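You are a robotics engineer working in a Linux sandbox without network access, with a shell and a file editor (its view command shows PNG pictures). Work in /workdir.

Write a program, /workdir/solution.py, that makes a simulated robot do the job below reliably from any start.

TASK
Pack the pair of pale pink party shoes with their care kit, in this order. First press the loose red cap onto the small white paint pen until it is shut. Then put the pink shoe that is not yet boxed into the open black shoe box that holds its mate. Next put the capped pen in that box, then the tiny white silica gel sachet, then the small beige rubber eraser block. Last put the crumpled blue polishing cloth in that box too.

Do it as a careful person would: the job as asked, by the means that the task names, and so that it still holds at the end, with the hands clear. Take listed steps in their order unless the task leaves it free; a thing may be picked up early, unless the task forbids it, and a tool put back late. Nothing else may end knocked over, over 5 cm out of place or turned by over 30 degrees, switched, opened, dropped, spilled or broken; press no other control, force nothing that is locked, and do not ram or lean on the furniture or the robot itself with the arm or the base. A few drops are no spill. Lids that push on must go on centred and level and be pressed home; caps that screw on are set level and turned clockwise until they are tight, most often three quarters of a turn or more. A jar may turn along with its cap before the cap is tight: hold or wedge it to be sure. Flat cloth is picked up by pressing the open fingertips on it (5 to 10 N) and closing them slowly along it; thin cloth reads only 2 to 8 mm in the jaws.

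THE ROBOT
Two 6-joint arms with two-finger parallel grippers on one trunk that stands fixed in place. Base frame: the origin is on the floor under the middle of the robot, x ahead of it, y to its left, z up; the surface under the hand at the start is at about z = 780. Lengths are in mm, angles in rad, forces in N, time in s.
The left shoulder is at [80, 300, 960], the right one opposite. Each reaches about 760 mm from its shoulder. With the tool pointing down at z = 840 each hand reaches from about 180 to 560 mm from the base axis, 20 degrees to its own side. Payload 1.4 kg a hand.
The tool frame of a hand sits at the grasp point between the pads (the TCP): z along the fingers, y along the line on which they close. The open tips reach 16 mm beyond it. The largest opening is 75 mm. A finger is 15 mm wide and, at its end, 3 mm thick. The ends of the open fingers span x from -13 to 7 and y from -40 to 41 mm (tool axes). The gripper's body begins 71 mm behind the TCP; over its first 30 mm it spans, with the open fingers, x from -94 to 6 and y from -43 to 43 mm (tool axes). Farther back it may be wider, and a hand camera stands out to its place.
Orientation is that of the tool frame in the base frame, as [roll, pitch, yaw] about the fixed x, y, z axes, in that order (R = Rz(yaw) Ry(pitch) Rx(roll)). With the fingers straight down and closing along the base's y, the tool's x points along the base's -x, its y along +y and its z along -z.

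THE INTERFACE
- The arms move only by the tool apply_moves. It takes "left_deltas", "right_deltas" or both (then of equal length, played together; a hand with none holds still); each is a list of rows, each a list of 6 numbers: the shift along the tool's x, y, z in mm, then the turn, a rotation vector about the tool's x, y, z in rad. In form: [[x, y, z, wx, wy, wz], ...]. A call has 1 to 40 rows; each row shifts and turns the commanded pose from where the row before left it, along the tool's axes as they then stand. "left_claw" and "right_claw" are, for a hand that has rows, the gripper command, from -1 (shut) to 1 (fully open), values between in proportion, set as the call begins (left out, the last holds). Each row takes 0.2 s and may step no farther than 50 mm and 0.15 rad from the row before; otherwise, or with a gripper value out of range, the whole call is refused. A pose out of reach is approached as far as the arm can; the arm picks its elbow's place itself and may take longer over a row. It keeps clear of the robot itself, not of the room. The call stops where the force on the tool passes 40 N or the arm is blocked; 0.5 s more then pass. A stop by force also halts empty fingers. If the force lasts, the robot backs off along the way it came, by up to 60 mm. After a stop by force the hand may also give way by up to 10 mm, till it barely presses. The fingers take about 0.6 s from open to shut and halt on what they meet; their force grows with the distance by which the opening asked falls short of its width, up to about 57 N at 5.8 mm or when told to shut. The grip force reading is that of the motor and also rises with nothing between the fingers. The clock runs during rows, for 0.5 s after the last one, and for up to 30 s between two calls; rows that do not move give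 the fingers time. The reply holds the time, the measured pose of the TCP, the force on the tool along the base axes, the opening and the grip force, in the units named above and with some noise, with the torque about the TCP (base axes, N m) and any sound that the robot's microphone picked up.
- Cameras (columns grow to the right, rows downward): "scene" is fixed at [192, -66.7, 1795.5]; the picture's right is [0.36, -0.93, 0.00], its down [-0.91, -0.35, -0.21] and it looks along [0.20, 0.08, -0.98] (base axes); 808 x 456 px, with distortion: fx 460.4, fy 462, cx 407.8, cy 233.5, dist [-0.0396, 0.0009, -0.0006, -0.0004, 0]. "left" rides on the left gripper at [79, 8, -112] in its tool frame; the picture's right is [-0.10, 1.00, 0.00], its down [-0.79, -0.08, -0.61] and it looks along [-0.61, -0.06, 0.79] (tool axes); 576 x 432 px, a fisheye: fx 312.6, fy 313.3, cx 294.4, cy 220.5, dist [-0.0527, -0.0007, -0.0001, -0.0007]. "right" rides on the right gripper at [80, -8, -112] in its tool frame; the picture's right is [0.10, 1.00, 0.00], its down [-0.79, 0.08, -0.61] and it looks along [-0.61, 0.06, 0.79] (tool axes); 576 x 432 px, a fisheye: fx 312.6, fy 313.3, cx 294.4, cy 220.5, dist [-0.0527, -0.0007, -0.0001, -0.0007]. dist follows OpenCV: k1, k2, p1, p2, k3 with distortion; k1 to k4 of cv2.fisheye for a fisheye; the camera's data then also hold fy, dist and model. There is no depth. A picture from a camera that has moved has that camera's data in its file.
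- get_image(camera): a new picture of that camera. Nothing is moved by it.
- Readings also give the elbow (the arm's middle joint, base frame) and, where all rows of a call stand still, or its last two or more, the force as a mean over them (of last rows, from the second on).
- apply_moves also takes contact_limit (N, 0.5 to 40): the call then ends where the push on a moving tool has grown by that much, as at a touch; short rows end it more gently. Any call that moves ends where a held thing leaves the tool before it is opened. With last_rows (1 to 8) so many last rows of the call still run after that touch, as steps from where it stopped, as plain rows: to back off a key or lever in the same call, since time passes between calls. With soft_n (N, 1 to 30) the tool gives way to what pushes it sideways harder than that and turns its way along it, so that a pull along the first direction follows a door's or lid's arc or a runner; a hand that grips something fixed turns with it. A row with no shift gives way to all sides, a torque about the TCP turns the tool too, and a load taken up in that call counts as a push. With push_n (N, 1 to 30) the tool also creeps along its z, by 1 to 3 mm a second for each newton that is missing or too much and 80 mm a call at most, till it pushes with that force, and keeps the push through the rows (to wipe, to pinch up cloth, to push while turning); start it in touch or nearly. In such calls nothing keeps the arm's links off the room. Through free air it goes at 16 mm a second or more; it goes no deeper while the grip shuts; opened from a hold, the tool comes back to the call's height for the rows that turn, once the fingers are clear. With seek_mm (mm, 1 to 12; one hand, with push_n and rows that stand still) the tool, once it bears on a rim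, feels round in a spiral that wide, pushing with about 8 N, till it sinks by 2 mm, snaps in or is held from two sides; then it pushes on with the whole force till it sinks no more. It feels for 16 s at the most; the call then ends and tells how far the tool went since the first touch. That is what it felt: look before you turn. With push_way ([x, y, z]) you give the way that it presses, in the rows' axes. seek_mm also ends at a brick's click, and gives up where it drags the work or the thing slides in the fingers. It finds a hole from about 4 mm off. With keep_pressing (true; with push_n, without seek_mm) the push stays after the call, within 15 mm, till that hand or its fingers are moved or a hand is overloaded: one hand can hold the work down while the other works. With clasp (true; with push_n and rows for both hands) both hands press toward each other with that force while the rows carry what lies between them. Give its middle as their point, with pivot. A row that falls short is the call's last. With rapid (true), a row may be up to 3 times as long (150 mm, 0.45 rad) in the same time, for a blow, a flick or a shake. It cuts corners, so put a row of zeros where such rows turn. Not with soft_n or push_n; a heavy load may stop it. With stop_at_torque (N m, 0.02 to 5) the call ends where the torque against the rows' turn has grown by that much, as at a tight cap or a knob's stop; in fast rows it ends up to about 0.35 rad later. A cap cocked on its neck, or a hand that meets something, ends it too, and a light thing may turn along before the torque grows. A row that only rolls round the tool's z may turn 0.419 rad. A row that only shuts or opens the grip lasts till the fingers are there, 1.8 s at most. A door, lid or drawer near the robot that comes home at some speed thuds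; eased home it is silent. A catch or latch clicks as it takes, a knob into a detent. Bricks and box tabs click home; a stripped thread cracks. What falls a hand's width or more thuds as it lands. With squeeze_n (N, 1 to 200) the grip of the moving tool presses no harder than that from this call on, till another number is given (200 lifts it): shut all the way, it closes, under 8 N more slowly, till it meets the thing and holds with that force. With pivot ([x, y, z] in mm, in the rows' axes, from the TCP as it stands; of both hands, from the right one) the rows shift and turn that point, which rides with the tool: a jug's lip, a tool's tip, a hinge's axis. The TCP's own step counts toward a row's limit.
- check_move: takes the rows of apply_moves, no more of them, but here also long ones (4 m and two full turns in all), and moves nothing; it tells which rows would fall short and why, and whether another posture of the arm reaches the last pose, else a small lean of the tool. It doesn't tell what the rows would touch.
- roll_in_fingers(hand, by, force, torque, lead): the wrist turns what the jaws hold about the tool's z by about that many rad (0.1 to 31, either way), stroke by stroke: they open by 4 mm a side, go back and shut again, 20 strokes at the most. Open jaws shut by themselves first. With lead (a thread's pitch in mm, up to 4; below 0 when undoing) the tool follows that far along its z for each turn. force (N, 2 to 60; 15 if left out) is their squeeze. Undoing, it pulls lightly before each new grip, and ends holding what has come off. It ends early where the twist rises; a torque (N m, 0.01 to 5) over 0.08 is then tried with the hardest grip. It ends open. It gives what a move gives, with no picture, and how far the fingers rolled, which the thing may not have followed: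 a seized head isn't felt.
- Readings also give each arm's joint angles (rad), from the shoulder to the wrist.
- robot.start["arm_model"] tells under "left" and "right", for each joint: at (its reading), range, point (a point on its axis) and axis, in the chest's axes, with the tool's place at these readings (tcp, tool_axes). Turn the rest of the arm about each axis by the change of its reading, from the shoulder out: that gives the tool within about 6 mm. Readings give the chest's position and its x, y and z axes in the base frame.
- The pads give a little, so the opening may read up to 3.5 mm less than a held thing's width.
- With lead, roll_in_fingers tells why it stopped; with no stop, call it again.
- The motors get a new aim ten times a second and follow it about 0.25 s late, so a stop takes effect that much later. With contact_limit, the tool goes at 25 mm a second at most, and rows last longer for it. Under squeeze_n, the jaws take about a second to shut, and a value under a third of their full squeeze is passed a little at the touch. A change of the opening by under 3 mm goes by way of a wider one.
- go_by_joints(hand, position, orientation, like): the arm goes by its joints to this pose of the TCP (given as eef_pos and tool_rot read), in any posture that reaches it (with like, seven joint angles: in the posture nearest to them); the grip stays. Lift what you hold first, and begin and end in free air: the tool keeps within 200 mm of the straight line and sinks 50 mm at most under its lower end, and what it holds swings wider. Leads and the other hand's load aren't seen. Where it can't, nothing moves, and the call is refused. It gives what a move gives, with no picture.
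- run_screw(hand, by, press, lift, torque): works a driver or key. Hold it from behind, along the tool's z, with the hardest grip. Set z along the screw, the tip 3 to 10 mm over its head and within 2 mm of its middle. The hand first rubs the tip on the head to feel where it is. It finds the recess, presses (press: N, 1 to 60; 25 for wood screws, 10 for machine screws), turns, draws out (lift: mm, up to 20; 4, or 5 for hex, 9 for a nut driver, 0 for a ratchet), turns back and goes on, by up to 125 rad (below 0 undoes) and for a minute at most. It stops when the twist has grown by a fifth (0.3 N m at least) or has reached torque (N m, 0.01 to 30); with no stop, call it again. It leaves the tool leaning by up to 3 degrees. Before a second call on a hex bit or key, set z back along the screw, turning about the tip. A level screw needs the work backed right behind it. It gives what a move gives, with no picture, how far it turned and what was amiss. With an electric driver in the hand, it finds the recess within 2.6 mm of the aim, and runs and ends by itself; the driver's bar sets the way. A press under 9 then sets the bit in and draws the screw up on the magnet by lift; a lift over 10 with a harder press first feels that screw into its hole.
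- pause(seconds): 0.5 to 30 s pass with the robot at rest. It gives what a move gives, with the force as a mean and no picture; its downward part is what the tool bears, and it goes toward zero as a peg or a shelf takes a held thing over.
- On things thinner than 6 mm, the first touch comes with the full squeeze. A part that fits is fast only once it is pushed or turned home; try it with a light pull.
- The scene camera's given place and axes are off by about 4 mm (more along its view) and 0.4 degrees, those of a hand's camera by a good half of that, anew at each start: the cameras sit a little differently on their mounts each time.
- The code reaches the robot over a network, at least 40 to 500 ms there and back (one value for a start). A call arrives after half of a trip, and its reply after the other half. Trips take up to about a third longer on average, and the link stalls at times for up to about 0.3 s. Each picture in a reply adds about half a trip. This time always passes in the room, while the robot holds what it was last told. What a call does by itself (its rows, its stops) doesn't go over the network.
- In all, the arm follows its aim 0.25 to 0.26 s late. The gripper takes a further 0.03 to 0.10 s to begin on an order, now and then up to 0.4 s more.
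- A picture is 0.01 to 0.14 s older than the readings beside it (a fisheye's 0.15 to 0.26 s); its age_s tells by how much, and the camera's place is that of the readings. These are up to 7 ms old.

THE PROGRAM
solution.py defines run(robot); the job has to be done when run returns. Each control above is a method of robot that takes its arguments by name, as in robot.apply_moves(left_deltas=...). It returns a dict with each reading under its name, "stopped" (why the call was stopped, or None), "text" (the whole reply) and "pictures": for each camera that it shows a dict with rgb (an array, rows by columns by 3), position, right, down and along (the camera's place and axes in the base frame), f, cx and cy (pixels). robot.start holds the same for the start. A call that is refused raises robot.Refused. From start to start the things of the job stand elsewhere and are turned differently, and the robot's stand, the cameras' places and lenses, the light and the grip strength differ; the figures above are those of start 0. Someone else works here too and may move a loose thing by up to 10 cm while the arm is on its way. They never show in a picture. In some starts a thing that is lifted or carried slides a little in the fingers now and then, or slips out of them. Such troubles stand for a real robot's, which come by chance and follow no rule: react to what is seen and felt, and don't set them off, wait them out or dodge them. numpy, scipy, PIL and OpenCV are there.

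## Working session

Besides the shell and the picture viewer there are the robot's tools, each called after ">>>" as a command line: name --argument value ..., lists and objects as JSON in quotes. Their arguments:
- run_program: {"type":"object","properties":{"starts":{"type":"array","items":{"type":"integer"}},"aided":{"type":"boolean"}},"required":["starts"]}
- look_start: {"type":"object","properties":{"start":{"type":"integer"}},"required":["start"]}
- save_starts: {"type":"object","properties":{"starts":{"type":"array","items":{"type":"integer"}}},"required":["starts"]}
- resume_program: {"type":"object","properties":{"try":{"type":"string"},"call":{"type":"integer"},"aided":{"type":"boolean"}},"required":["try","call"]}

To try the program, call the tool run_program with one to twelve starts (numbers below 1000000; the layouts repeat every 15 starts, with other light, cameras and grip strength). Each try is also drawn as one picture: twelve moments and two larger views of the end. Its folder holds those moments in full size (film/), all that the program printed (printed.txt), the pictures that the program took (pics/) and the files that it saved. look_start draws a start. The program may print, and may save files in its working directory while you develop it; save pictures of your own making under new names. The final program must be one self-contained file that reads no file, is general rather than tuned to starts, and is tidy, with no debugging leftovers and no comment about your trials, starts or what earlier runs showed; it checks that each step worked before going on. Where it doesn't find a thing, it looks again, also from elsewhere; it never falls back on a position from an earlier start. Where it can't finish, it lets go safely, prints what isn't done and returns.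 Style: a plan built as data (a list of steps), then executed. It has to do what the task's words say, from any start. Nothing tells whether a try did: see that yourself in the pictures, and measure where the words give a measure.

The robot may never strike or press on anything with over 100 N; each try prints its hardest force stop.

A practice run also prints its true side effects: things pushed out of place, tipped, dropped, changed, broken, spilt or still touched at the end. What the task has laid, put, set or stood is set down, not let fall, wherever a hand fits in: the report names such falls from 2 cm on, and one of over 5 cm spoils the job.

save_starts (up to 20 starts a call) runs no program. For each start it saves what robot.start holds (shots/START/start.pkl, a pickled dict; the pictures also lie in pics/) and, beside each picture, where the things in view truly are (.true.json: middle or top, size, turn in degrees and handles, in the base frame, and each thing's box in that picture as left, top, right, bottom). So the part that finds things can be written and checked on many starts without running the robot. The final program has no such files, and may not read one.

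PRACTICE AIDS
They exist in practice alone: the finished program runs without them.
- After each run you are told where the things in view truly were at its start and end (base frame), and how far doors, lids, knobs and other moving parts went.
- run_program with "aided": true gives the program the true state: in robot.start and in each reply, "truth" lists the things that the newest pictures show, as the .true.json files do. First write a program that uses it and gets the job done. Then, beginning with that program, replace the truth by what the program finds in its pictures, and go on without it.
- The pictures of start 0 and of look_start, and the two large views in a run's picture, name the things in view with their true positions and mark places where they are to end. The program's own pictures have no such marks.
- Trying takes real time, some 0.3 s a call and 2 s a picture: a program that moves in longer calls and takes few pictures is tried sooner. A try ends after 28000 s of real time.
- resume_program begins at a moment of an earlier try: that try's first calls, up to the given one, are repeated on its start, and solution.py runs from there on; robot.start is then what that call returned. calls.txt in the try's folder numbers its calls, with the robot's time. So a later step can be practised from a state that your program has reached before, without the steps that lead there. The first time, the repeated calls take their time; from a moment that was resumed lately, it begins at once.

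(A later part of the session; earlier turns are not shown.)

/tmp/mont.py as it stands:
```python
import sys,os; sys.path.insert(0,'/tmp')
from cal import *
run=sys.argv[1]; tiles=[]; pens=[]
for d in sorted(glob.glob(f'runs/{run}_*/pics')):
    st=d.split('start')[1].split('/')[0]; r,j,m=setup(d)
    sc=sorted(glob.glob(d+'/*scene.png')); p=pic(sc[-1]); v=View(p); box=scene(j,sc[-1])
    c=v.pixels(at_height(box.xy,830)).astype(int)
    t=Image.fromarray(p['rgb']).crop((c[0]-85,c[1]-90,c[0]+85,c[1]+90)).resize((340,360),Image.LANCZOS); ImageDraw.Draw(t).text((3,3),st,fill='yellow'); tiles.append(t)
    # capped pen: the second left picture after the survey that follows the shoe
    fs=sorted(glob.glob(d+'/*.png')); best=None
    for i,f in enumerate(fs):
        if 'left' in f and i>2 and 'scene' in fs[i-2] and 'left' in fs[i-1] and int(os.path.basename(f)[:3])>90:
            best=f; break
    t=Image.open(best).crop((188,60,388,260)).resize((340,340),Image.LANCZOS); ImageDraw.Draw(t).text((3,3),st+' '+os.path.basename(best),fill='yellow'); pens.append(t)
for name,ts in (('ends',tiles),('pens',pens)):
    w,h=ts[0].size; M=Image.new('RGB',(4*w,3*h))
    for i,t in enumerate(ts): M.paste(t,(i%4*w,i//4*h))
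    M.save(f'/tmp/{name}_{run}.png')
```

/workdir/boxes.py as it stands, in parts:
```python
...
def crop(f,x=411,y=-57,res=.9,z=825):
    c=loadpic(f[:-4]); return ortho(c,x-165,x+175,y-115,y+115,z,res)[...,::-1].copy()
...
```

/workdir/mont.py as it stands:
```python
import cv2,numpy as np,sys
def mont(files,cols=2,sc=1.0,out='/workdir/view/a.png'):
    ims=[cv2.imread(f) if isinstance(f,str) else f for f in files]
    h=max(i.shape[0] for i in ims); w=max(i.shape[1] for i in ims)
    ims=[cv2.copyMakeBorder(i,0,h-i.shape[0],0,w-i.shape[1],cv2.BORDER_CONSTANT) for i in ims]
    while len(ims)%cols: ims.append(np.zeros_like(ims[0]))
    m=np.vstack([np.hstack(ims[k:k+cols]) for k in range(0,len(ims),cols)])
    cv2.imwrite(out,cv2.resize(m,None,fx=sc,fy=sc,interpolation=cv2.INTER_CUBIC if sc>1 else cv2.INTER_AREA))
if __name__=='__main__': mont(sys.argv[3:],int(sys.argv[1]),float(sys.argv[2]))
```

>>> run_program --starts '[7504,7506,7509,7511,7502,7505,7507,7508,7510,7513,7514,7503]'

```text
start 7504: the program ran to its end; ended at 355 s after 155 calls; force stops 0; side effects: none; picture: runs/054_start7504/film.png
truly, at the start (base frame, mm): paint pen middle [345.0, 138.0, 786.0], turned -88.0 degrees; right party shoe middle [379.0, -220.0, 834.0], turned -98.0 degrees; open shoe box top [411.0, -57.0, 783.0], turned -92.0 degrees; silica gel sachet middle [512.0, 283.0, 781.0], turned -104.0 degrees; crepe eraser middle [487.0, 166.0, 788.0], turned -4.0 degrees; polishing cloth middle [700.0, -207.0, 788.0], its own corners [[702.0, -128.0, 803.0], [617.0, -239.0, 781.0], [664.0, -252.0, 791.0], [763.0, -201.0, 799.0]], 94% lying open; shoe brush middle [372.0, -378.0, 796.0], turned 20.0 degrees; hollow toe form middle [432.0, -227.0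, 801.0], turned -98.0 degrees; pink right shoe ankle chain middle [338.0, -184.0, 827.0], turned to 0.0 degrees (shut -70.0, open 70.0); foam half insole middle [503.0, -296.0, 784.0], its own corners [[454.0, -263.0, 784.0], [434.0, -300.0, 784.0], [555.0, -331.0, 784.0], [569.0, -293.0, 784.0]], 100% lying open; worn insole middle [398.0, -413.0, 790.0], its own corners [[316.0, -395.0, 793.0], [298.0, -439.0, 790.0], [489.0, -403.0, 791.0], [494.0, -385.0, 786.0]], 100% lying open; ankle strap middle [279.0, -230.0, 823.0]; short end of the ankle strap middle [281.0, -194.0, 866.0]; suede brush middle [464.0, -436.0, 790.0], turned 16.0 degrees; pink left shoe ankle chain middle [355.0, -119.0, 831.0], turned to 0.0 degrees (shut -70.0, open 70.0); ankle strap middle [336.0, -109.0, 847.0]
truly, at the end (base frame, mm): paint pen middle [346.0, 139.0, 787.0], turned -88.0 degrees; right party shoe middle [295.0, -208.0, 818.0], turned -94.0 degrees; open shoe box top [411.0, -57.0, 783.0], turned -92.0 degrees; silica gel sachet middle [512.0, 283.0, 781.0], turned -104.0 degrees; crepe eraser middle [487.0, 166.0, 788.0], turned -4.0 degrees; polishing cloth middle [700.0, -207.0, 788.0], its own corners [[702.0, -128.0, 803.0], [617.0, -239.0, 781.0], [664.0, -252.0, 791.0], [763.0, -201.0, 799.0]], 94% lying open; lid of the front GOLD EU 36 box middle [339.0, 502.0, 938.0], turned -89.0 degrees; shoe box middle [339.0, 502.0, 910.0], turned -89.0 degrees; shoe box lid middle [335.0, 498.0, 850.0], turned -92.0 degrees; shoe box middle [335.0, 498.0, 822.0], turned -92.0 degrees; worn insole middle [398.0, -413.0, 790.0], its own corners [[316.0, -395.0, 793.0], [298.0, -439.0, 790.0], [489.0, -403.0, 791.0], [494.0, -385.0, 786.0]], 100% lying open; shoe brush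 middle [372.0, -378.0, 796.0], turned 20.0 degrees; shoe box lid middle [382.0, -564.0, 850.0], turned -95.0 degrees; hollow toe form middle [350.0, -214.0, 816.0], turned -98.0 degrees; shoe box middle [382.0, -564.0, 822.0], turned -95.0 degrees; pink right shoe ankle chain middle [263.0, -175.0, 789.0], turned to 1.8 degrees (shut -70.0, open 70.0)
truly, parts that move: pink right shoe ankle chain turns from -70 (shut) to 70 (open) degrees: 0 at the start, -70 to 11.6 on the way, 1.8 at the end; pink left shoe ankle chain turns from -70 (shut) to 70 (open) degrees: 0 at the start, 0 to 0 on the way, 0 at the end
Done: press the cap onto the pen
put the shoe into the box: a move was stopped: stopped in row 5 (right hand): the held thing left the tool; the commanded pose is now the measured one
put the shoe into the box: the fingers did not shut on the shoe, but at 0.0 mm
put the shoe into the box: the fingers did not shut on the shoe, but at 0.0 mm
put the shoe into the box: the fingers did not shut on the shoe, but at 0.0 mm
put the shoe into the box: the fingers did not shut on the shoe, but at 0.0 mm
put the shoe into the box: the fingers did not shut on the shoe, but at 0.0 mm
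Not done: put the shoe into the box; put the pen into the box; put the sachet into the box; put the eraser into the box; put the cloth into the box

start 7506: the program ran to its end; ended at 445 s after 183 calls; force stops 0; side effects: none; picture: runs/054_start7506/film.png
truly, at the start (base frame, mm): paint pen middle [345.0, 138.0, 786.0], turned -88.0 degrees; right party shoe middle [399.0, -249.0, 836.0], turned 88.0 degrees; open shoe box top [411.0, -57.0, 783.0], turned -92.0 degrees; silica gel sachet middle [328.0, 201.0, 781.0], turned 96.0 degrees; crepe eraser middle [378.0, 83.0, 788.0], turned 160.0 degrees; polishing cloth middle [700.0, -207.0, 788.0], its own corners [[702.0, -128.0, 803.0], [617.0, -239.0, 781.0], [664.0, -252.0, 791.0], [763.0, -201.0, 799.0]], 94% lying open; pink right shoe ankle chain middle [444.0, -281.0, 831.0], turned to 0.0 degrees (shut -70.0, open 70.0); short end of the ankle strap middle [499.0, -263.0, 871.0]; shoe brush middle [372.0, -379.0, 796.0], turned 19.0 degrees; hollow toe form middle [346.0, -247.0, 801.0], turned 88.0 degrees; ankle strap middle [501.0, -233.0, 827.0]; worn insole middle [398.0, -413.0, 790.0], its own corners [[316.0, -395.0, 793.0], [298.0, -439.0, 790.0], [489.0, -403.0, 791.0], [494.0, -385.0, 786.0]], 100% lying open; foam half insole middle [523.0, -295.0, 784.0], its own corners [[474.0, -261.0, 783.0], [454.0, -299.0, 784.0], [575.0, -330.0, 784.0], [589.0, -292.0, 784.0]], 100% lying open; suede brush middle [464.0, -436.0, 790.0], turned 16.0 degrees; pink left shoe ankle chain middle [355.0, -119.0, 831.0], turned to 0.0 degrees (shut -70.0, open 70.0); ankle strap middle [336.0, -109.0, 847.0]
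truly, at the end (base frame, mm): paint pen middle [412.0, -78.0, 807.0], turned 29.0 degrees; right party shoe middle [413.0, -37.0, 842.0], turned 90.0 degrees; open shoe box top [411.0, -58.0, 783.0], turned -92.0 degrees; silica gel sachet middle [315.0, 5.0, 812.0], turned -9.0 degrees; crepe eraser middle [355.0, 4.0, 822.0], turned -170.0 degrees; polishing cloth middle [420.0, -43.0, 825.0], its own corners [[362.0, -20.0, 841.0], [392.0, -112.0, 807.0], [425.0, -79.0, 819.0], [423.0, 0.0, 844.0]], 55% lying open; lid of the front GOLD EU 36 box middle [339.0, 502.0, 938.0], turned -89.0 degrees; shoe box middle [339.0, 502.0, 910.0], turned -89.0 degrees; shoe box lid middle [335.0, 498.0, 850.0], turned -92.0 degrees; shoe box middle [335.0, 498.0, 822.0], turned -92.0 degrees; worn insole middle [398.0, -413.0, 790.0], its own corners [[316.0, -395.0, 793.0], [298.0, -439.0, 790.0], [489.0, -403.0, 791.0], [494.0, -385.0, 786.0]], 100% lying open; shoe box lid middle [382.0, -564.0, 850.0], turned -95.0 degrees; shoe brush middle [372.0, -379.0, 796.0], turned 19.0 degrees; shoe box middle [382.0, -564.0, 822.0], turned -95.0 degrees; suede brush middle [464.0, -436.0, 790.0], turned 16.0 degrees; ankle strap middle [338.0, -115.0, 847.0]
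truly, parts that move: pink right shoe ankle chain turns from -70 (shut) to 70 (open) degrees: 0 at the start, -70 to 32.4 on the way, 6.3 at the end; pink left shoe ankle chain turns from -70 (shut) to 70 (open) degrees: 0 at the start, 0 to 0.9 on the way, 0.9 at the end
Done: press the cap onto the pen
Done: put the shoe into the box
Done: put the pen into the box
Done: put the sachet into the box
Done: put the eraser into the box
Done: put the cloth into the box

start 7509: the program ran to its end; ended at 425 s after 196 calls; force stops 0; side effects: none; picture: runs/054_start7509/film.png
truly, at the start (base frame, mm): paint pen middle [345.0, 188.0, 786.0], turned -88.0 degrees; right party shoe middle [344.0, -153.0, 834.0], turned 88.0 degrees; open shoe box top [411.0, -7.0, 783.0], turned -92.0 degrees; silica gel sachet middle [585.0, 283.0, 781.0], turned -39.0 degrees; crepe eraser middle [525.0, 199.0, 788.0], turned -23.0 degrees; polishing cloth middle [700.0, -157.0, 788.0], its own corners [[702.0, -78.0, 803.0], [617.0, -189.0, 781.0], [664.0, -202.0, 791.0], [763.0, -151.0, 799.0]], 94% lying open; shoe brush middle [372.0, -328.0, 796.0], turned 20.0 degrees; worn insole middle [398.0, -363.0, 790.0], its own corners [[316.0, -345.0, 793.0], [298.0, -389.0, 790.0], [489.0, -353.0, 791.0], [494.0, -335.0, 786.0]], 100% lying open; pink right shoe ankle chain middle [388.0, -185.0, 827.0], turned to 0.0 degrees (shut -70.0, open 70.0); short end of the ankle strap middle [445.0, -168.0, 866.0]; suede brush middle [464.0, -386.0, 790.0], turned 16.0 degrees; foam half insole middle [503.0, -246.0, 784.0], its own corners [[454.0, -213.0, 784.0], [434.0, -250.0, 784.0], [555.0, -281.0, 784.0], [569.0, -243.0, 784.0]], 100% lying open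; ankle strap middle [412.0, -133.0, 841.0]; pen cap middle [310.0, 171.0, 796.0], turned -90.0 degrees; hollow toe form middle [291.0, -151.0, 801.0], turned 88.0 degrees; shoe box lid middle [382.0, -514.0, 850.0], turned -95.0 degrees
truly, at the end (base frame, mm): paint pen middle [397.0, -28.0, 810.0], turned -155.0 degrees; right party shoe middle [399.0, 8.0, 842.0], turned 90.0 degrees; open shoe box top [411.0, -7.0, 783.0], turned -92.0 degrees; silica gel sachet middle [397.0, 16.0, 825.0], turned -120.0 degrees; crepe eraser middle [404.0, -38.0, 822.0], turned -59.0 degrees; polishing cloth middle [330.0, 8.0, 835.0], its own corners [[372.0, -23.0, 838.0], [394.0, 14.0, 853.0], [346.0, 26.0, 855.0], [282.0, -17.0, 822.0]], 57% lying open; lid of the front GOLD EU 36 box middle [339.0, 552.0, 938.0], turned -89.0 degrees; shoe box middle [339.0, 552.0, 910.0], turned -89.0 degrees; shoe box lid middle [382.0, -514.0, 850.0], turned -95.0 degrees; shoe box lid middle [335.0, 548.0, 850.0], turned -92.0 degrees; worn insole middle [398.0, -363.0, 790.0], its own corners [[316.0, -345.0, 793.0], [298.0, -389.0, 790.0], [489.0, -353.0, 791.0], [494.0, -335.0, 786.0]], 100% lying open; shoe brush middle [372.0, -328.0, 796.0], turned 20.0 degrees; shoe box middle [382.0, -514.0, 822.0], turned -95.0 degrees; shoe box middle [335.0, 548.0, 822.0], turned -92.0 degrees; suede brush middle [464.0, -386.0, 790.0], turned 16.0 degrees; foam half insole middle [503.0, -246.0, 784.0], its own corners [[454.0, -213.0, 784.0], [434.0, -250.0, 784.0], [555.0, -281.0, 784.0], [569.0, -243.0, 784.0]], 100% lying open
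truly, parts that move: pink right shoe ankle chain turns from -70 (shut) to 70 (open) degrees: 0 at the start, -70 to 18 on the way, -9.9 at the end; pink left shoe ankle chain turns from -70 (shut) to 70 (open) degrees: 0 at the start, 0 to 0.6 on the way, 0.6 at the end
press the cap onto the pen: the pen is not where it was seen
Done: press the cap onto the pen
Done: put the shoe into the box
Done: put the pen into the box
Done: put the sachet into the box
Done: put the eraser into the box
Done: put the cloth into the box

start 7511: the program ran to its end; ended at 447 s after 194 calls; force stops 0; side effects: crepe eraser was let fall 3 cm into its place; picture: runs/054_start7511/film.png
truly, at the start (base frame, mm): paint pen middle [345.0, 138.0, 786.0], turned -88.0 degrees; right party shoe middle [355.0, -232.0, 834.0], turned 89.0 degrees; open shoe box top [411.0, -57.0, 783.0], turned -92.0 degrees; silica gel sachet middle [354.0, 234.0, 781.0], turned 17.0 degrees; crepe eraser middle [397.0, 86.0, 788.0], turned -17.0 degrees; polishing cloth middle [700.0, -207.0, 788.0], its own corners [[702.0, -128.0, 803.0], [617.0, -239.0, 781.0], [664.0, -252.0, 791.0], [763.0, -201.0, 799.0]], 94% lying open; pink right shoe ankle chain middle [399.0, -263.0, 827.0], turned to 0.0 degrees (shut -70.0, open 70.0); short end of the ankle strap middle [455.0, -245.0, 866.0]; ankle strap middle [422.0, -211.0, 841.0]; shoe brush middle [372.0, -378.0, 796.0], turned 20.0 degrees; foam half insole middle [503.0, -296.0, 784.0], its own corners [[454.0, -263.0, 784.0], [434.0, -300.0, 784.0], [555.0, -331.0, 784.0], [569.0, -293.0, 784.0]], 100% lying open; worn insole middle [398.0, -413.0, 790.0], its own corners [[316.0, -395.0, 793.0], [298.0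, -439.0, 790.0], [489.0, -403.0, 791.0], [494.0, -385.0, 786.0]], 100% lying open; hollow toe form middle [301.0, -231.0, 801.0], turned 89.0 degrees; suede brush middle [464.0, -436.0, 790.0], turned 16.0 degrees; pink left shoe ankle chain middle [355.0, -119.0, 831.0], turned to 0.0 degrees (shut -70.0, open 70.0); ankle strap middle [336.0, -109.0, 847.0]
truly, at the end (base frame, mm): paint pen middle [404.0, -44.0, 814.0], turned 177.0 degrees; right party shoe middle [410.0, -37.0, 841.0], turned 88.0 degrees; open shoe box top [411.0, -57.0, 783.0], turned -92.0 degrees; silica gel sachet middle [354.0, -34.0, 832.0], turned 4.0 degrees; crepe eraser middle [330.0, 3.0, 812.0], turned -168.0 degrees; polishing cloth middle [424.0, -43.0, 826.0], its own corners [[396.0, -64.0, 818.0], [425.0, -115.0, 809.0], [426.0, -73.0, 833.0], [435.0, 16.0, 835.0]], 58% lying open; lid of the front GOLD EU 36 box middle [339.0, 502.0, 938.0], turned -89.0 degrees; shoe box middle [339.0, 502.0, 910.0], turned -89.0 degrees; shoe box lid middle [335.0, 498.0, 850.0], turned -92.0 degrees; shoe box lid middle [382.0, -564.0, 850.0], turned -95.0 degrees; worn insole middle [398.0, -413.0, 790.0], its own corners [[316.0, -395.0, 793.0], [298.0, -439.0, 790.0], [489.0, -403.0, 791.0], [494.0, -385.0, 786.0]], 100% lying open; shoe box middle [335.0, 498.0, 822.0], turned -92.0 degrees; shoe brush middle [372.0, -378.0, 796.0], turned 20.0 degrees; shoe box middle [382.0, -564.0, 822.0], turned -95.0 degrees; suede brush middle [464.0, -436.0, 790.0], turned 16.0 degrees; foam half insole middle [503.0, -296.0, 784.0], its own corners [[454.0, -263.0, 784.0], [434.0, -300.0, 784.0], [555.0, -331.0, 784.0], [569.0, -293.0, 784.0]], 100% lying open
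truly, parts that move: pink right shoe ankle chain turns from -70 (shut) to 70 (open) degrees: 0 at the start, -70 to 15.1 on the way, 13.8 at the end; pink left shoe ankle chain turns from -70 (shut) to 70 (open) degrees: 0 at the start, -4.2 to 0.9 on the way, 0.6 at the end
Done: press the cap onto the pen
Done: put the shoe into the box
Done: put the pen into the box
Done: put the sachet into the box
Done: put the eraser into the box
Done: put the cloth into the box

start 7502: the program ran to its end; ended at 416 s after 178 calls; force stops 0; side effects: none; picture: runs/054_start7502/film.png
truly, at the start (base frame, mm): paint pen middle [395.0, 138.0, 786.0], turned -88.0 degrees; right party shoe middle [415.0, -221.0, 834.0], turned -103.0 degrees; open shoe box top [461.0, -57.0, 783.0], turned -92.0 degrees; silica gel sachet middle [571.0, 245.0, 781.0], turned 101.0 degrees; crepe eraser middle [559.0, 140.0, 788.0], turned 178.0 degrees; polishing cloth middle [750.0, -207.0, 788.0], its own corners [[752.0, -128.0, 803.0], [667.0, -239.0, 781.0], [714.0, -252.0, 791.0], [813.0, -201.0, 799.0]], 94% lying open; ankle strap middle [345.0, -227.0, 841.0]; shoe brush middle [422.0, -378.0, 796.0], turned 20.0 degrees; hollow toe form middle [467.0, -233.0, 801.0], turned -103.0 degrees; pink right shoe ankle chain middle [378.0, -181.0, 827.0], turned to 0.0 degrees (shut -70.0, open 70.0); short end of the ankle strap middle [320.0, -186.0, 866.0]; worn insole middle [448.0, -413.0, 790.0], its own corners [[366.0, -395.0, 793.0], [348.0, -439.0, 790.0], [539.0, -403.0, 791.0], [544.0, -385.0, 786.0]], 100% lying open; foam half insole middle [553.0, -296.0, 784.0], its own corners [[504.0, -263.0, 784.0], [484.0, -300.0, 784.0], [605.0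, -331.0, 784.0], [619.0, -293.0, 784.0]], 100% lying open; pink left shoe ankle chain middle [405.0, -119.0, 831.0], turned to 0.0 degrees (shut -70.0, open 70.0); ankle strap middle [386.0, -109.0, 847.0]; shoe box lid middle [385.0, 498.0, 850.0], turned -92.0 degrees
truly, at the end (base frame, mm): paint pen middle [452.0, -63.0, 810.0], turned -15.0 degrees; right party shoe middle [457.0, -21.0, 840.0], turned -94.0 degrees; open shoe box top [461.0, -55.0, 783.0], turned -92.0 degrees; silica gel sachet middle [460.0, -28.0, 816.0], turned 61.0 degrees; crepe eraser middle [463.0, -5.0, 824.0], turned 109.0 degrees; polishing cloth middle [458.0, -53.0, 828.0], its own corners [[403.0, -20.0, 841.0], [437.0, -77.0, 826.0], [472.0, -70.0, 846.0], [463.0, -43.0, 817.0]], 40% lying open; lid of the front GOLD EU 36 box middle [389.0, 502.0, 938.0], turned -89.0 degrees; shoe box middle [389.0, 502.0, 910.0], turned -89.0 degrees; shoe box lid middle [385.0, 498.0, 850.0], turned -92.0 degrees; shoe box middle [385.0, 498.0, 822.0], turned -92.0 degrees; worn insole middle [448.0, -413.0, 790.0], its own corners [[366.0, -395.0, 793.0], [348.0, -439.0, 790.0], [539.0, -403.0, 791.0], [544.0, -385.0, 786.0]], 100% lying open; shoe box lid middle [432.0, -564.0, 850.0], turned -95.0 degrees; shoe brush middle [422.0, -378.0, 796.0], turned 20.0 degrees; shoe box middle [432.0, -564.0, 822.0], turned -95.0 degrees; ankle strap middle [385.0, -116.0, 846.0]; suede brush middle [514.0, -436.0, 790.0], turned 16.0 degrees
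truly, parts that move: pink right shoe ankle chain turns from -70 (shut) to 70 (open) degrees: 0 at the start, -69.9 to 0 on the way, -2.3 at the end; pink left shoe ankle chain turns from -70 (shut) to 70 (open) degrees: 0 at the start, -0.4 to 2.6 on the way, -0.4 at the end
Done: press the cap onto the pen
Done: put the shoe into the box
Done: put the pen into the box
Done: put the sachet into the box
Done: put the eraser into the box
Done: put the cloth into the box

start 7505: the program ran to its end; ended at 412 s after 188 calls; force stops 0; side effects: none; picture: runs/054_start7505/film.png
truly, at the start (base frame, mm): paint pen middle [345.0, 188.0, 786.0], turned -88.0 degrees; right party shoe middle [350.0, -193.0, 834.0], turned 92.0 degrees; open shoe box top [411.0, -7.0, 783.0], turned -92.0 degrees; silica gel sachet middle [573.0, 326.0, 781.0], turned -2.0 degrees; crepe eraser middle [447.0, 190.0, 788.0], turned 50.0 degrees; polishing cloth middle [700.0, -157.0, 788.0], its own corners [[702.0, -78.0, 803.0], [617.0, -189.0, 781.0], [664.0, -202.0, 791.0], [763.0, -151.0, 799.0]], 94% lying open; shoe brush middle [372.0, -328.0, 796.0], turned 20.0 degrees; pink right shoe ankle chain middle [395.0, -222.0, 827.0], turned to 0.0 degrees (shut -70.0, open 70.0); short end of the ankle strap middle [450.0, -202.0, 865.0]; worn insole middle [398.0, -363.0, 790.0], its own corners [[316.0, -345.0, 793.0], [298.0, -389.0, 790.0], [489.0, -353.0, 791.0], [494.0, -335.0, 786.0]], 100% lying open; ankle strap middle [416.0, -169.0, 841.0]; suede brush middle [464.0, -386.0, 790.0], turned 16.0 degrees; foam half insole middle [503.0, -246.0, 784.0], its own corners [[454.0, -213.0, 784.0], [434.0, -250.0, 784.0], [555.0, -281.0, 784.0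], [569.0, -243.0, 784.0]], 100% lying open; hollow toe form middle [296.0, -195.0, 801.0], turned 92.0 degrees; pen cap middle [310.0, 171.0, 796.0], turned -90.0 degrees; shoe box lid middle [382.0, -514.0, 850.0], turned -95.0 degrees
truly, at the end (base frame, mm): paint pen middle [401.0, 20.0, 814.0], turned 178.0 degrees; right party shoe middle [406.0, 20.0, 841.0], turned 91.0 degrees; open shoe box top [411.0, -2.0, 783.0], turned -92.0 degrees; silica gel sachet middle [323.0, 49.0, 809.0], turned -114.0 degrees; crepe eraser middle [401.0, 48.0, 831.0], turned -48.0 degrees; polishing cloth middle [435.0, 7.0, 836.0], its own corners [[394.0, -1.0, 835.0], [391.0, -40.0, 807.0], [425.0, -18.0, 835.0], [451.0, 48.0, 861.0]], 44% lying open; lid of the front GOLD EU 36 box middle [339.0, 552.0, 938.0], turned -89.0 degrees; shoe box middle [339.0, 552.0, 910.0], turned -89.0 degrees; shoe box lid middle [335.0, 548.0, 850.0], turned -92.0 degrees; shoe box lid middle [382.0, -514.0, 850.0], turned -95.0 degrees; worn insole middle [398.0, -363.0, 790.0], its own corners [[316.0, -345.0, 793.0], [298.0, -389.0, 790.0], [489.0, -353.0, 791.0], [494.0, -335.0, 786.0]], 100% lying open; shoe box middle [335.0, 548.0, 822.0], turned -92.0 degrees; shoe box middle [382.0, -514.0, 822.0], turned -95.0 degrees; shoe brush middle [372.0, -328.0, 796.0], turned 20.0 degrees; suede brush middle [464.0, -386.0, 790.0], turned 16.0 degrees; foam half insole middle [503.0, -246.0, 784.0], its own corners [[454.0, -213.0, 784.0], [434.0, -250.0, 784.0], [555.0, -281.0, 784.0], [569.0, -243.0, 784.0]], 100% lying open
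truly, parts that move: pink right shoe ankle chain turns from -70 (shut) to 70 (open) degrees: 0 at the start, -70 to 6.6 on the way, 1.6 at the end; pink left shoe ankle chain turns from -70 (shut) to 70 (open) degrees: 0 at the start, 0 to 1 on the way, 0.9 at the end
Done: press the cap onto the pen
Done: put the shoe into the box
Done: put the pen into the box
Done: put the sachet into the box
Done: put the eraser into the box
Done: put the cloth into the box

start 7507: the program ran to its end; ended at 413 s after 180 calls; force stops 0; side effects: none; picture: runs/054_start7507/film.png
truly, at the start (base frame, mm): paint pen middle [345.0, 138.0, 786.0], turned -88.0 degrees; right party shoe middle [369.0, -230.0, 834.0], turned 82.0 degrees; open shoe box top [411.0, -57.0, 783.0], turned -92.0 degrees; silica gel sachet middle [383.0, 185.0, 781.0], turned 132.0 degrees; crepe eraser middle [478.0, 100.0, 788.0], turned -18.0 degrees; polishing cloth middle [700.0, -207.0, 788.0], its own corners [[702.0, -128.0, 803.0], [617.0, -239.0, 781.0], [664.0, -252.0, 791.0], [763.0, -201.0, 799.0]], 94% lying open; pink right shoe ankle chain middle [410.0, -266.0, 827.0], turned to 0.0 degrees (shut -70.0, open 70.0); short end of the ankle strap middle [467.0, -256.0, 865.0]; ankle strap middle [440.0, -215.0, 840.0]; shoe brush middle [372.0, -378.0, 796.0], turned 20.0 degrees; foam half insole middle [503.0, -296.0, 784.0], its own corners [[454.0, -263.0, 784.0], [434.0, -300.0, 784.0], [555.0, -331.0, 784.0], [569.0, -293.0, 784.0]], 100% lying open; hollow toe form middle [316.0, -222.0, 801.0], turned 82.0 degrees; worn insole middle [398.0, -413.0, 790.0], its own corners [[316.0, -395.0, 793.0], [298.0, -439.0, 790.0], [489.0, -403.0,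 791.0], [494.0, -385.0, 786.0]], 100% lying open; suede brush middle [464.0, -436.0, 790.0], turned 16.0 degrees; pink left shoe ankle chain middle [355.0, -119.0, 831.0], turned to 0.0 degrees (shut -70.0, open 70.0); ankle strap middle [336.0, -109.0, 847.0]
truly, at the end (base frame, mm): paint pen middle [410.0, -40.0, 814.0], turned 1.0 degrees; right party shoe middle [417.0, -33.0, 841.0], turned 88.0 degrees; open shoe box top [411.0, -57.0, 783.0], turned -92.0 degrees; silica gel sachet middle [422.0, -13.0, 820.0], turned 0.0 degrees; crepe eraser middle [328.0, 0.0, 820.0], turned -99.0 degrees; polishing cloth middle [428.0, -43.0, 829.0], its own corners [[377.0, -36.0, 860.0], [417.0, -107.0, 794.0], [432.0, -70.0, 822.0], [435.0, 6.0, 841.0]], 52% lying open; lid of the front GOLD EU 36 box middle [339.0, 502.0, 938.0], turned -89.0 degrees; shoe box middle [339.0, 502.0, 910.0], turned -89.0 degrees; shoe box lid middle [335.0, 498.0, 850.0], turned -92.0 degrees; worn insole middle [398.0, -414.0, 790.0], its own corners [[316.0, -395.0, 793.0], [297.0, -439.0, 790.0], [488.0, -404.0, 791.0], [493.0, -386.0, 787.0]], 100% lying open; shoe box lid middle [382.0, -564.0, 850.0], turned -95.0 degrees; shoe box middle [335.0, 498.0, 822.0], turned -92.0 degrees; shoe brush middle [372.0, -379.0, 796.0], turned 19.0 degrees; shoe box middle [382.0, -564.0, 822.0], turned -95.0 degrees; suede brush middle [464.0, -436.0, 790.0], turned 16.0 degrees; foam half insole middle [503.0, -301.0, 784.0], its own corners [[454.0, -267.0, 784.0], [434.0, -304.0, 784.0], [556.0, -335.0, 784.0], [570.0, -297.0, 784.0]], 100% lying open
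truly, parts that move: pink right shoe ankle chain turns from -70 (shut) to 70 (open) degrees: 0 at the start, -70 to 13.7 on the way, 10.9 at the end; pink left shoe ankle chain turns from -70 (shut) to 70 (open) degrees: 0 at the start, -2.5 to 0 on the way, -1 at the end
Done: press the cap onto the pen
Done: put the shoe into the box
Done: put the pen into the box
Done: put the sachet into the box
Done: put the eraser into the box
Done: put the cloth into the box

start 7508: the program ran to its end; ended at 531 s after 207 calls; force stops 0; side effects: none; picture: runs/054_start7508/film.png
truly, at the start (base frame, mm): paint pen middle [345.0, 138.0, 786.0], turned -88.0 degrees; right party shoe middle [398.0, -223.0, 834.0], turned 99.0 degrees; open shoe box top [411.0, -57.0, 783.0], turned -92.0 degrees; silica gel sachet middle [425.0, 220.0, 781.0], turned -134.0 degrees; crepe eraser middle [490.0, 133.0, 788.0], turned -27.0 degrees; polishing cloth middle [700.0, -207.0, 788.0], its own corners [[702.0, -128.0, 803.0], [617.0, -239.0, 781.0], [664.0, -252.0, 791.0], [763.0, -201.0, 799.0]], 94% lying open; pink right shoe ankle chain middle [447.0, -247.0, 827.0], turned to 0.0 degrees (shut -70.0, open 70.0); shoe brush middle [372.0, -378.0, 796.0], turned 20.0 degrees; hollow toe form middle [344.0, -231.0, 801.0], turned 99.0 degrees; short end of the ankle strap middle [499.0, -221.0, 866.0]; ankle strap middle [461.0, -192.0, 841.0]; foam half insole middle [503.0, -296.0, 784.0], its own corners [[454.0, -263.0, 784.0], [434.0, -300.0, 784.0], [555.0, -331.0, 784.0], [569.0, -293.0, 784.0]], 100% lying open; worn insole middle [398.0, -413.0, 790.0], its own corners [[316.0, -395.0, 793.0], [298.0, -439.0, 790.0], [489.0, -403.0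, 791.0], [494.0, -385.0, 786.0]], 100% lying open; suede brush middle [464.0, -436.0, 790.0], turned 16.0 degrees; pink left shoe ankle chain middle [355.0, -119.0, 831.0], turned to 0.0 degrees (shut -70.0, open 70.0); ankle strap middle [336.0, -109.0, 847.0]
truly, at the end (base frame, mm): paint pen middle [370.0, -50.0, 825.0], turned 23.0 degrees; right party shoe middle [398.0, -30.0, 840.0], turned 92.0 degrees; open shoe box top [411.0, -57.0, 783.0], turned -92.0 degrees; silica gel sachet middle [386.0, -17.0, 819.0], turned -82.0 degrees; crepe eraser middle [383.0, -18.0, 830.0], turned -4.0 degrees; polishing cloth middle [418.0, -48.0, 828.0], its own corners [[403.0, 9.0, 825.0], [384.0, -96.0, 817.0], [402.0, -53.0, 830.0], [433.0, -35.0, 852.0]], 39% lying open; lid of the front GOLD EU 36 box middle [339.0, 502.0, 938.0], turned -89.0 degrees; shoe box middle [339.0, 502.0, 910.0], turned -89.0 degrees; shoe box lid middle [335.0, 498.0, 850.0], turned -92.0 degrees; worn insole middle [398.0, -413.0, 790.0], its own corners [[316.0, -395.0, 793.0], [298.0, -439.0, 790.0], [489.0, -403.0, 791.0], [494.0, -385.0, 786.0]], 100% lying open; shoe box lid middle [382.0, -564.0, 850.0], turned -95.0 degrees; shoe brush middle [372.0, -378.0, 796.0], turned 20.0 degrees; shoe box middle [335.0, 498.0, 822.0], turned -92.0 degrees; shoe box middle [382.0, -564.0, 822.0], turned -95.0 degrees; suede brush middle [464.0, -436.0, 790.0], turned 16.0 degrees; foam half insole middle [503.0, -296.0, 784.0], its own corners [[454.0, -263.0, 784.0], [434.0, -300.0, 784.0], [555.0, -331.0, 784.0], [569.0, -293.0, 784.0]], 100% lying open
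truly, parts that move: pink right shoe ankle chain turns from -70 (shut) to 70 (open) degrees: 0 at the start, -69.9 to 56.4 on the way, 18.3 at the end; pink left shoe ankle chain turns from -70 (shut) to 70 (open) degrees: 0 at the start, 0 to 0.5 on the way, 0.5 at the end
press the cap onto the pen: the fingers did not shut on the cap, but at 0.0 mm
Done: press the cap onto the pen
Done: put the shoe into the box
Done: put the pen into the box
Done: put the sachet into the box
Done: put the eraser into the box
Done: put the cloth into the box

start 7510: the program ran to its end; ended at 401 s after 186 calls; force stops 0; side effects: none; picture: runs/054_start7510/film.png
truly, at the start (base frame, mm): paint pen middle [345.0, 138.0, 786.0], turned -88.0 degrees; right party shoe middle [407.0, -213.0, 834.0], turned -84.0 degrees; open shoe box top [411.0, -57.0, 783.0], turned -92.0 degrees; silica gel sachet middle [549.0, 229.0, 781.0], turned -67.0 degrees; crepe eraser middle [547.0, 154.0, 788.0], turned 103.0 degrees; polishing cloth middle [700.0, -207.0, 788.0], its own corners [[702.0, -128.0, 803.0], [617.0, -239.0, 781.0], [664.0, -252.0, 791.0], [763.0, -201.0, 799.0]], 94% lying open; ankle strap middle [343.0, -242.0, 841.0]; shoe brush middle [372.0, -378.0, 796.0], turned 20.0 degrees; short end of the ankle strap middle [307.0, -212.0, 866.0]; pink right shoe ankle chain middle [359.0, -187.0, 827.0], turned to 0.0 degrees (shut -70.0, open 70.0); foam half insole middle [503.0, -296.0, 784.0], its own corners [[454.0, -263.0, 784.0], [434.0, -300.0, 784.0], [555.0, -331.0, 784.0], [569.0, -293.0, 784.0]], 100% lying open; hollow toe form middle [461.0, -207.0, 801.0], turned -84.0 degrees; worn insole middle [398.0, -413.0, 790.0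], its own corners [[316.0, -395.0, 793.0], [298.0, -439.0, 790.0], [489.0, -403.0, 791.0], [494.0, -385.0, 786.0]], 100% lying open; suede brush middle [464.0, -436.0, 790.0], turned 16.0 degrees; pink left shoe ankle chain middle [355.0, -119.0, 831.0], turned to 0.0 degrees (shut -70.0, open 70.0); ankle strap middle [336.0, -109.0, 847.0]
truly, at the end (base frame, mm): paint pen middle [410.0, -63.0, 809.0], turned 11.0 degrees; right party shoe middle [421.0, -16.0, 840.0], turned -90.0 degrees; open shoe box top [411.0, -57.0, 783.0], turned -92.0 degrees; silica gel sachet middle [428.0, -24.0, 814.0], turned -156.0 degrees; crepe eraser middle [433.0, -17.0, 827.0], turned 149.0 degrees; polishing cloth middle [401.0, -51.0, 832.0], its own corners [[382.0, -98.0, 820.0], [447.0, -98.0, 820.0], [420.0, -57.0, 835.0], [378.0, -36.0, 862.0]], 45% lying open; lid of the front GOLD EU 36 box middle [339.0, 502.0, 938.0], turned -89.0 degrees; shoe box middle [339.0, 502.0, 910.0], turned -89.0 degrees; shoe box lid middle [335.0, 498.0, 850.0], turned -92.0 degrees; shoe box middle [335.0, 498.0, 822.0], turned -92.0 degrees; worn insole middle [398.0, -413.0, 790.0], its own corners [[316.0, -395.0, 793.0], [298.0, -439.0, 790.0], [489.0, -403.0, 791.0], [494.0, -385.0, 786.0]], 100% lying open; shoe brush middle [372.0, -378.0, 796.0], turned 20.0 degrees; shoe box lid middle [382.0, -564.0, 850.0], turned -95.0 degrees; shoe box middle [382.0, -564.0, 822.0], turned -95.0 degrees; suede brush middle [464.0, -436.0, 790.0], turned 16.0 degrees; ankle strap middle [334.0, -111.0, 847.0]
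truly, parts that move: pink right shoe ankle chain turns from -70 (shut) to 70 (open) degrees: 0 at the start, -70 to 0 on the way, -8.6 at the end; pink left shoe ankle chain turns from -70 (shut) to 70 (open) degrees: 0 at the start, 0 to 1.1 on the way, 1 at the end; lighter button slides from 0 (shut) to 4 (open) mm: -0 at the start, -0 to -0 on the way, -0 at the end
Done: press the cap onto the pen
Done: put the shoe into the box
Done: put the pen into the box
Done: put the sachet into the box
Done: put the eraser into the box
Done: put the cloth into the box

start 7513: the program ran to its end; ended at 455 s after 193 calls; force stops 0; side effects: none; picture: runs/054_start7513/film.png
truly, at the start (base frame, mm): paint pen middle [345.0, 138.0, 786.0], turned -88.0 degrees; right party shoe middle [351.0, -222.0, 834.0], turned -92.0 degrees; open shoe box top [411.0, -57.0, 783.0], turned -92.0 degrees; silica gel sachet middle [344.0, 271.0, 781.0], turned -95.0 degrees; crepe eraser middle [464.0, 98.0, 788.0], turned -57.0 degrees; polishing cloth middle [700.0, -207.0, 788.0], its own corners [[702.0, -128.0, 803.0], [617.0, -239.0, 781.0], [664.0, -252.0, 791.0], [763.0, -201.0, 799.0]], 94% lying open; shoe brush middle [372.0, -378.0, 796.0], turned 20.0 degrees; hollow toe form middle [404.0, -224.0, 801.0], turned -92.0 degrees; ankle strap middle [282.0, -241.0, 841.0]; foam half insole middle [503.0, -296.0, 784.0], its own corners [[454.0, -263.0, 784.0], [434.0, -300.0, 784.0], [555.0, -331.0, 784.0], [569.0, -293.0, 784.0]], 100% lying open; worn insole middle [398.0, -413.0, 790.0], its own corners [[316.0, -395.0, 793.0], [298.0, -439.0, 790.0], [489.0, -403.0, 791.0], [494.0, -385.0, 786.0]], 100% lying open; pink right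 shoe ankle chain middle [307.0, -189.0, 827.0], turned to 0.0 degrees (shut -70.0, open 70.0); short end of the ankle strap middle [250.0, -205.0, 865.0]; suede brush middle [464.0, -436.0, 790.0], turned 16.0 degrees; pink left shoe ankle chain middle [355.0, -119.0, 831.0], turned to 0.0 degrees (shut -70.0, open 70.0); ankle strap middle [336.0, -109.0, 847.0]
truly, at the end (base frame, mm): paint pen middle [417.0, -50.0, 808.0], turned 158.0 degrees; right party shoe middle [421.0, -21.0, 840.0], turned -91.0 degrees; open shoe box top [415.0, -59.0, 783.0], turned -91.0 degrees; silica gel sachet middle [511.0, -75.0, 787.0], turned 177.0 degrees; crepe eraser middle [508.0, -75.0, 796.0], turned -50.0 degrees; polishing cloth middle [428.0, -19.0, 828.0], its own corners [[390.0, -52.0, 847.0], [439.0, -87.0, 827.0], [449.0, -44.0, 817.0], [410.0, 25.0, 849.0]], 54% lying open; lid of the front GOLD EU 36 box middle [339.0, 502.0, 938.0], turned -89.0 degrees; shoe box middle [339.0, 502.0, 910.0], turned -89.0 degrees; shoe box lid middle [335.0, 498.0, 850.0], turned -92.0 degrees; worn insole middle [398.0, -413.0, 790.0], its own corners [[316.0, -395.0, 793.0], [298.0, -439.0, 790.0], [489.0, -403.0, 791.0], [494.0, -385.0, 786.0]], 100% lying open; shoe box middle [335.0, 498.0, 822.0], turned -92.0 degrees; shoe box lid middle [382.0, -564.0, 850.0], turned -95.0 degrees; shoe brush middle [372.0, -378.0, 796.0], turned 20.0 degrees; shoe box middle [382.0, -564.0, 822.0], turned -95.0 degrees; suede brush middle [464.0, -436.0, 790.0], turned 16.0 degrees; foam half insole middle [503.0, -296.0, 784.0], its own corners [[454.0, -263.0, 784.0], [434.0, -300.0, 784.0], [555.0, -331.0, 784.0], [569.0, -293.0, 784.0]], 100% lying open
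truly, parts that move: pink right shoe ankle chain turns from -70 (shut) to 70 (open) degrees: 0 at the start, -70 to 0 on the way, -5.2 at the end; pink left shoe ankle chain turns from -70 (shut) to 70 (open) degrees: 0 at the start, 0 to 0.5 on the way, 0.5 at the end
press the cap onto the pen: the pen is not where it was seen
Done: press the cap onto the pen
Done: put the shoe into the box
Done: put the pen into the box
Done: put the sachet into the box
Done: put the eraser into the box
Done: put the cloth into the box

start 7514: the program ran to its end; ended at 388 s after 181 calls; force stops 0; side effects: none; picture: runs/054_start7514/film.png
truly, at the start (base frame, mm): paint pen middle [345.0, 138.0, 786.0], turned -88.0 degrees; right party shoe middle [365.0, -221.0, 834.0], turned -103.0 degrees; open shoe box top [411.0, -57.0, 783.0], turned -92.0 degrees; silica gel sachet middle [517.0, 333.0, 781.0], turned 97.0 degrees; crepe eraser middle [443.0, 103.0, 788.0], turned -49.0 degrees; polishing cloth middle [700.0, -207.0, 788.0], its own corners [[702.0, -128.0, 803.0], [617.0, -239.0, 781.0], [664.0, -252.0, 791.0], [763.0, -201.0, 799.0]], 94% lying open; shoe brush middle [372.0, -378.0, 796.0], turned 20.0 degrees; hollow toe form middle [417.0, -233.0, 801.0], turned -103.0 degrees; ankle strap middle [295.0, -227.0, 841.0]; foam half insole middle [503.0, -296.0, 784.0], its own corners [[454.0, -263.0, 784.0], [434.0, -300.0, 784.0], [555.0, -331.0, 784.0], [569.0, -293.0, 784.0]], 100% lying open; pink right shoe ankle chain middle [328.0, -181.0, 827.0], turned to 0.0 degrees (shut -70.0, open 70.0); worn insole middle [398.0, -413.0, 790.0], its own corners [[316.0, -395.0, 793.0], [298.0, -439.0, 790.0], [489.0, -403.0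, 791.0], [494.0, -385.0, 786.0]], 100% lying open; short end of the ankle strap middle [270.0, -186.0, 866.0]; suede brush middle [464.0, -436.0, 790.0], turned 16.0 degrees; pink left shoe ankle chain middle [355.0, -119.0, 831.0], turned to 0.0 degrees (shut -70.0, open 70.0); ankle strap middle [336.0, -109.0, 847.0]
truly, at the end (base frame, mm): paint pen middle [413.0, -38.0, 811.0], turned -9.0 degrees; right party shoe middle [415.0, -18.0, 840.0], turned -91.0 degrees; open shoe box top [413.0, -57.0, 783.0], turned -91.0 degrees; silica gel sachet middle [513.0, -68.0, 790.0], turned 95.0 degrees; crepe eraser middle [517.0, -62.0, 806.0], turned -29.0 degrees; polishing cloth middle [434.0, -43.0, 822.0], its own corners [[388.0, -48.0, 833.0], [420.0, -106.0, 803.0], [442.0, -73.0, 830.0], [428.0, 4.0, 814.0]], 46% lying open; lid of the front GOLD EU 36 box middle [339.0, 502.0, 938.0], turned -89.0 degrees; shoe box middle [339.0, 502.0, 910.0], turned -89.0 degrees; shoe box lid middle [335.0, 498.0, 850.0], turned -92.0 degrees; shoe box middle [335.0, 498.0, 822.0], turned -92.0 degrees; worn insole middle [398.0, -413.0, 790.0], its own corners [[316.0, -395.0, 793.0], [298.0, -439.0, 790.0], [489.0, -403.0, 791.0], [494.0, -385.0, 786.0]], 100% lying open; shoe box lid middle [382.0, -564.0, 850.0], turned -95.0 degrees; shoe brush middle [372.0, -378.0, 796.0], turned 20.0 degrees; shoe box middle [382.0, -564.0, 822.0], turned -95.0 degrees; suede brush middle [464.0, -436.0, 790.0], turned 16.0 degrees; ankle strap middle [337.0, -114.0, 847.0]
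truly, parts that move: pink right shoe ankle chain turns from -70 (shut) to 70 (open) degrees: 0 at the start, -70 to 0 on the way, -0.8 at the end; pink left shoe ankle chain turns from -70 (shut) to 70 (open) degrees: 0 at the start, 0 to 3.5 on the way, 3.5 at the end
Done: press the cap onto the pen
Done: put the shoe into the box
Done: put the pen into the box
Done: put the sachet into the box
Done: put the eraser into the box
Done: put the cloth into the box

start 7503: the program ran to its end; ended at 412 s after 182 calls; force stops 0; side effects: none; picture: runs/054_start7503/film.png
truly, at the start (base frame, mm): paint pen middle [345.0, 138.0, 786.0], turned -88.0 degrees; right party shoe middle [340.0, -239.0, 834.0], turned 89.0 degrees; open shoe box top [411.0, -57.0, 783.0], turned -92.0 degrees; silica gel sachet middle [571.0, 179.0, 781.0], turned -51.0 degrees; crepe eraser middle [521.0, 106.0, 788.0], turned -49.0 degrees; polishing cloth middle [700.0, -207.0, 788.0], its own corners [[702.0, -128.0, 803.0], [617.0, -239.0, 781.0], [664.0, -252.0, 791.0], [763.0, -201.0, 799.0]], 94% lying open; short end of the ankle strap middle [440.0, -253.0, 866.0]; pink right shoe ankle chain middle [384.0, -271.0, 827.0], turned to 0.0 degrees (shut -70.0, open 70.0); ankle strap middle [407.0, -218.0, 841.0]; shoe brush middle [372.0, -378.0, 796.0], turned 20.0 degrees; foam half insole middle [503.0, -296.0, 784.0], its own corners [[454.0, -263.0, 784.0], [434.0, -300.0, 784.0], [555.0, -331.0, 784.0], [569.0, -293.0, 784.0]], 100% lying open; worn insole middle [398.0, -413.0, 790.0], its own corners [[316.0, -395.0, 793.0], [298.0, -439.0, 790.0], [489.0, -403.0, 791.0], [494.0, -385.0, 786.0]], 100% lying open; hollow toe form middle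 [286.0, -238.0, 801.0], turned 89.0 degrees; suede brush middle [464.0, -436.0, 790.0], turned 16.0 degrees; pink left shoe ankle chain middle [355.0, -119.0, 831.0], turned to 0.0 degrees (shut -70.0, open 70.0); ankle strap middle [336.0, -109.0, 847.0]
truly, at the end (base frame, mm): paint pen middle [405.0, -46.0, 817.0], turned 0.0 degrees; right party shoe middle [401.0, -35.0, 842.0], turned 88.0 degrees; open shoe box top [411.0, -57.0, 783.0], turned -92.0 degrees; silica gel sachet middle [304.0, -8.0, 806.0], turned -180.0 degrees; crepe eraser middle [320.0, 1.0, 819.0], turned -100.0 degrees; polishing cloth middle [385.0, -26.0, 823.0], its own corners [[399.0, -63.0, 811.0], [399.0, -85.0, 819.0], [376.0, -41.0, 819.0], [387.0, 23.0, 825.0]], 34% lying open; lid of the front GOLD EU 36 box middle [339.0, 502.0, 938.0], turned -89.0 degrees; shoe box middle [339.0, 502.0, 910.0], turned -89.0 degrees; shoe box lid middle [335.0, 498.0, 850.0], turned -92.0 degrees; shoe box middle [335.0, 498.0, 822.0], turned -92.0 degrees; worn insole middle [398.0, -413.0, 790.0], its own corners [[316.0, -395.0, 793.0], [298.0, -439.0, 790.0], [489.0, -403.0, 791.0], [494.0, -385.0, 786.0]], 100% lying open; shoe box lid middle [382.0, -564.0, 850.0], turned -95.0 degrees; shoe brush middle [372.0, -378.0, 796.0], turned 20.0 degrees; shoe box middle [382.0, -564.0, 822.0], turned -95.0 degrees; suede brush middle [464.0, -436.0, 790.0], turned 16.0 degrees; foam half insole middle [503.0, -296.0, 784.0], its own corners [[454.0, -263.0, 784.0], [434.0, -300.0, 784.0], [555.0, -331.0, 784.0], [569.0, -293.0, 784.0]], 100% lying open
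truly, parts that move: pink right shoe ankle chain turns from -70 (shut) to 70 (open) degrees: 0 at the start, -70 to 6.5 on the way, 5.6 at the end; pink left shoe ankle chain turns from -70 (shut) to 70 (open) degrees: 0 at the start, 0 to 2.3 on the way, 2.3 at the end
Done: press the cap onto the pen
Done: put the shoe into the box
Done: put the pen into the box
Done: put the sachet into the box
Done: put the eraser into the box
Done: put the cloth into the box
```

```bash
cd /workdir; cmp solution.py sol_051.py && echo same; ls runs/054_start7504/pics | grep png | sed 's/.png//' | tr '\n' ' '; python3 - <<'EOF'
import glob,os
from PIL import Image, ImageDraw
fs=[f for f in sorted(glob.glob('/workdir/runs/054_start7504/pics/*.png')) if int(os.path.basename(f)[:3])>70][:6]
M=Image.new('RGB',(3*440,2*330))
for i,f in enumerate(fs):
    im=Image.open(f).convert('RGB')
    if 'scene' in f: im=im.crop((184,63,624,393))
    im=im.resize((440,330)); ImageDraw.Draw(im).text((3,3),os.path.basename(f),fill='yellow'); M.paste(im,(i%3*440,i//3*330))
M.save('/tmp/f7504.png')
EOF
```

```text
same
000_left 000_right 000_scene 009_scene 012_right 016_right 018_right 028_left 032_left 034_left 050_left 051_right 054_left 055_right 057_left 059_right 061_left 062_right 080_scene 084_right 098_scene 100_right 104_right 116_scene 118_right 122_right 133_scene 135_right 138_right 150_scene 152_right 155_right 167_scene 169_right 172_right 183_scene 
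```

View /tmp/f7504.png

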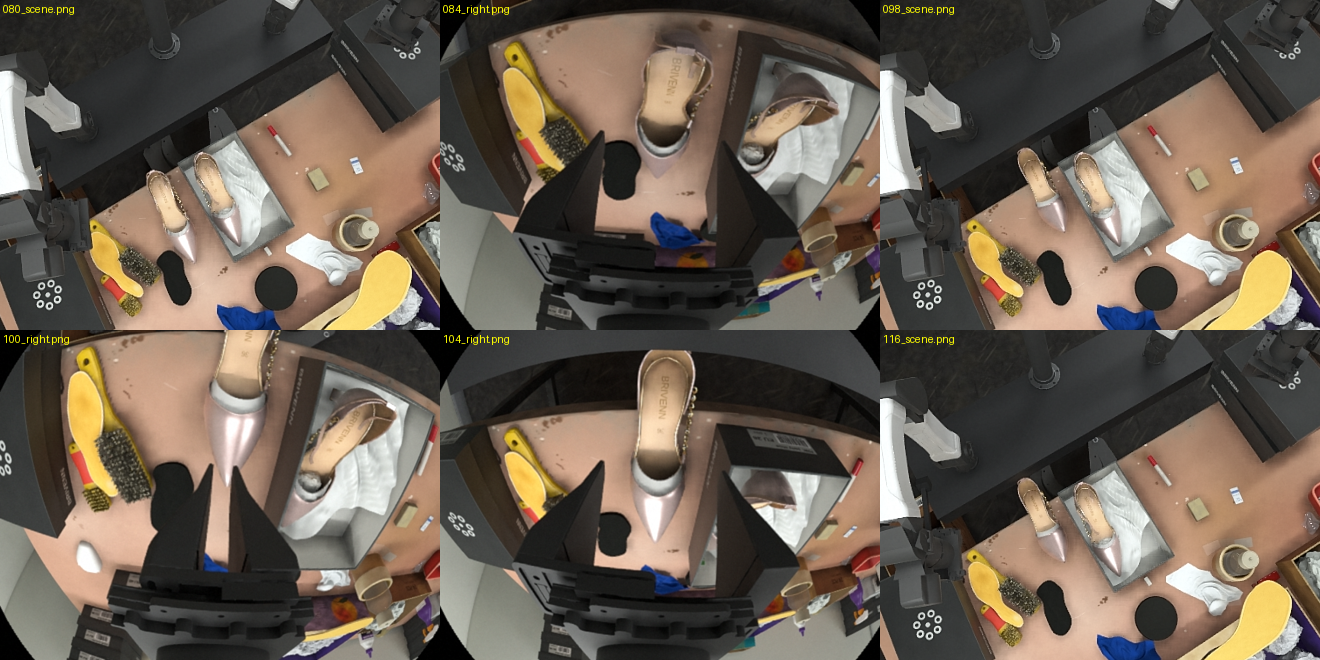

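```bash
cd /workdir; OMP_NUM_THREADS=1 python3 /tmp/mont.py 054 2>&1 | tail -3 ; ls /tmp/*_054.png; python3 -m py_compile solution.py && echo compiles; grep -nE "open\(|pickle|truth|imwrite|\.save\(|TODO|debug|start [0-9]|trial" solution.py; grep -n "print(" solution.py; grep -n "^import\|^from" solution.py | tr '\n' ';'; cmp solution.py runs/054_start7503/solution.py && echo "identical to the file that was run"
```

```text
    fp = io.BytesIO(fp.read())
                    ^^^^^^^
AttributeError: 'NoneType' object has no attribute 'read'
compiles
1587:            print(f"{step.words}: {trouble}")
1597:            print("Not done:", "; ".join(step.words for step in PLAN[number:]))
1599:        print("Done:", step.words)
7:import contextlib;8:import copy;9:import heapq;10:from dataclasses import dataclass, replace;11:from functools import cache, cached_property;12:from itertools import product;14:import cv2;15:import numpy as np;16:from scipy.optimize import least_squares, minimize;17:from scipy.spatial.transform import Rotation;identical to the file that was runls: cannot access '/tmp/*_054.png': No such file or directory
```

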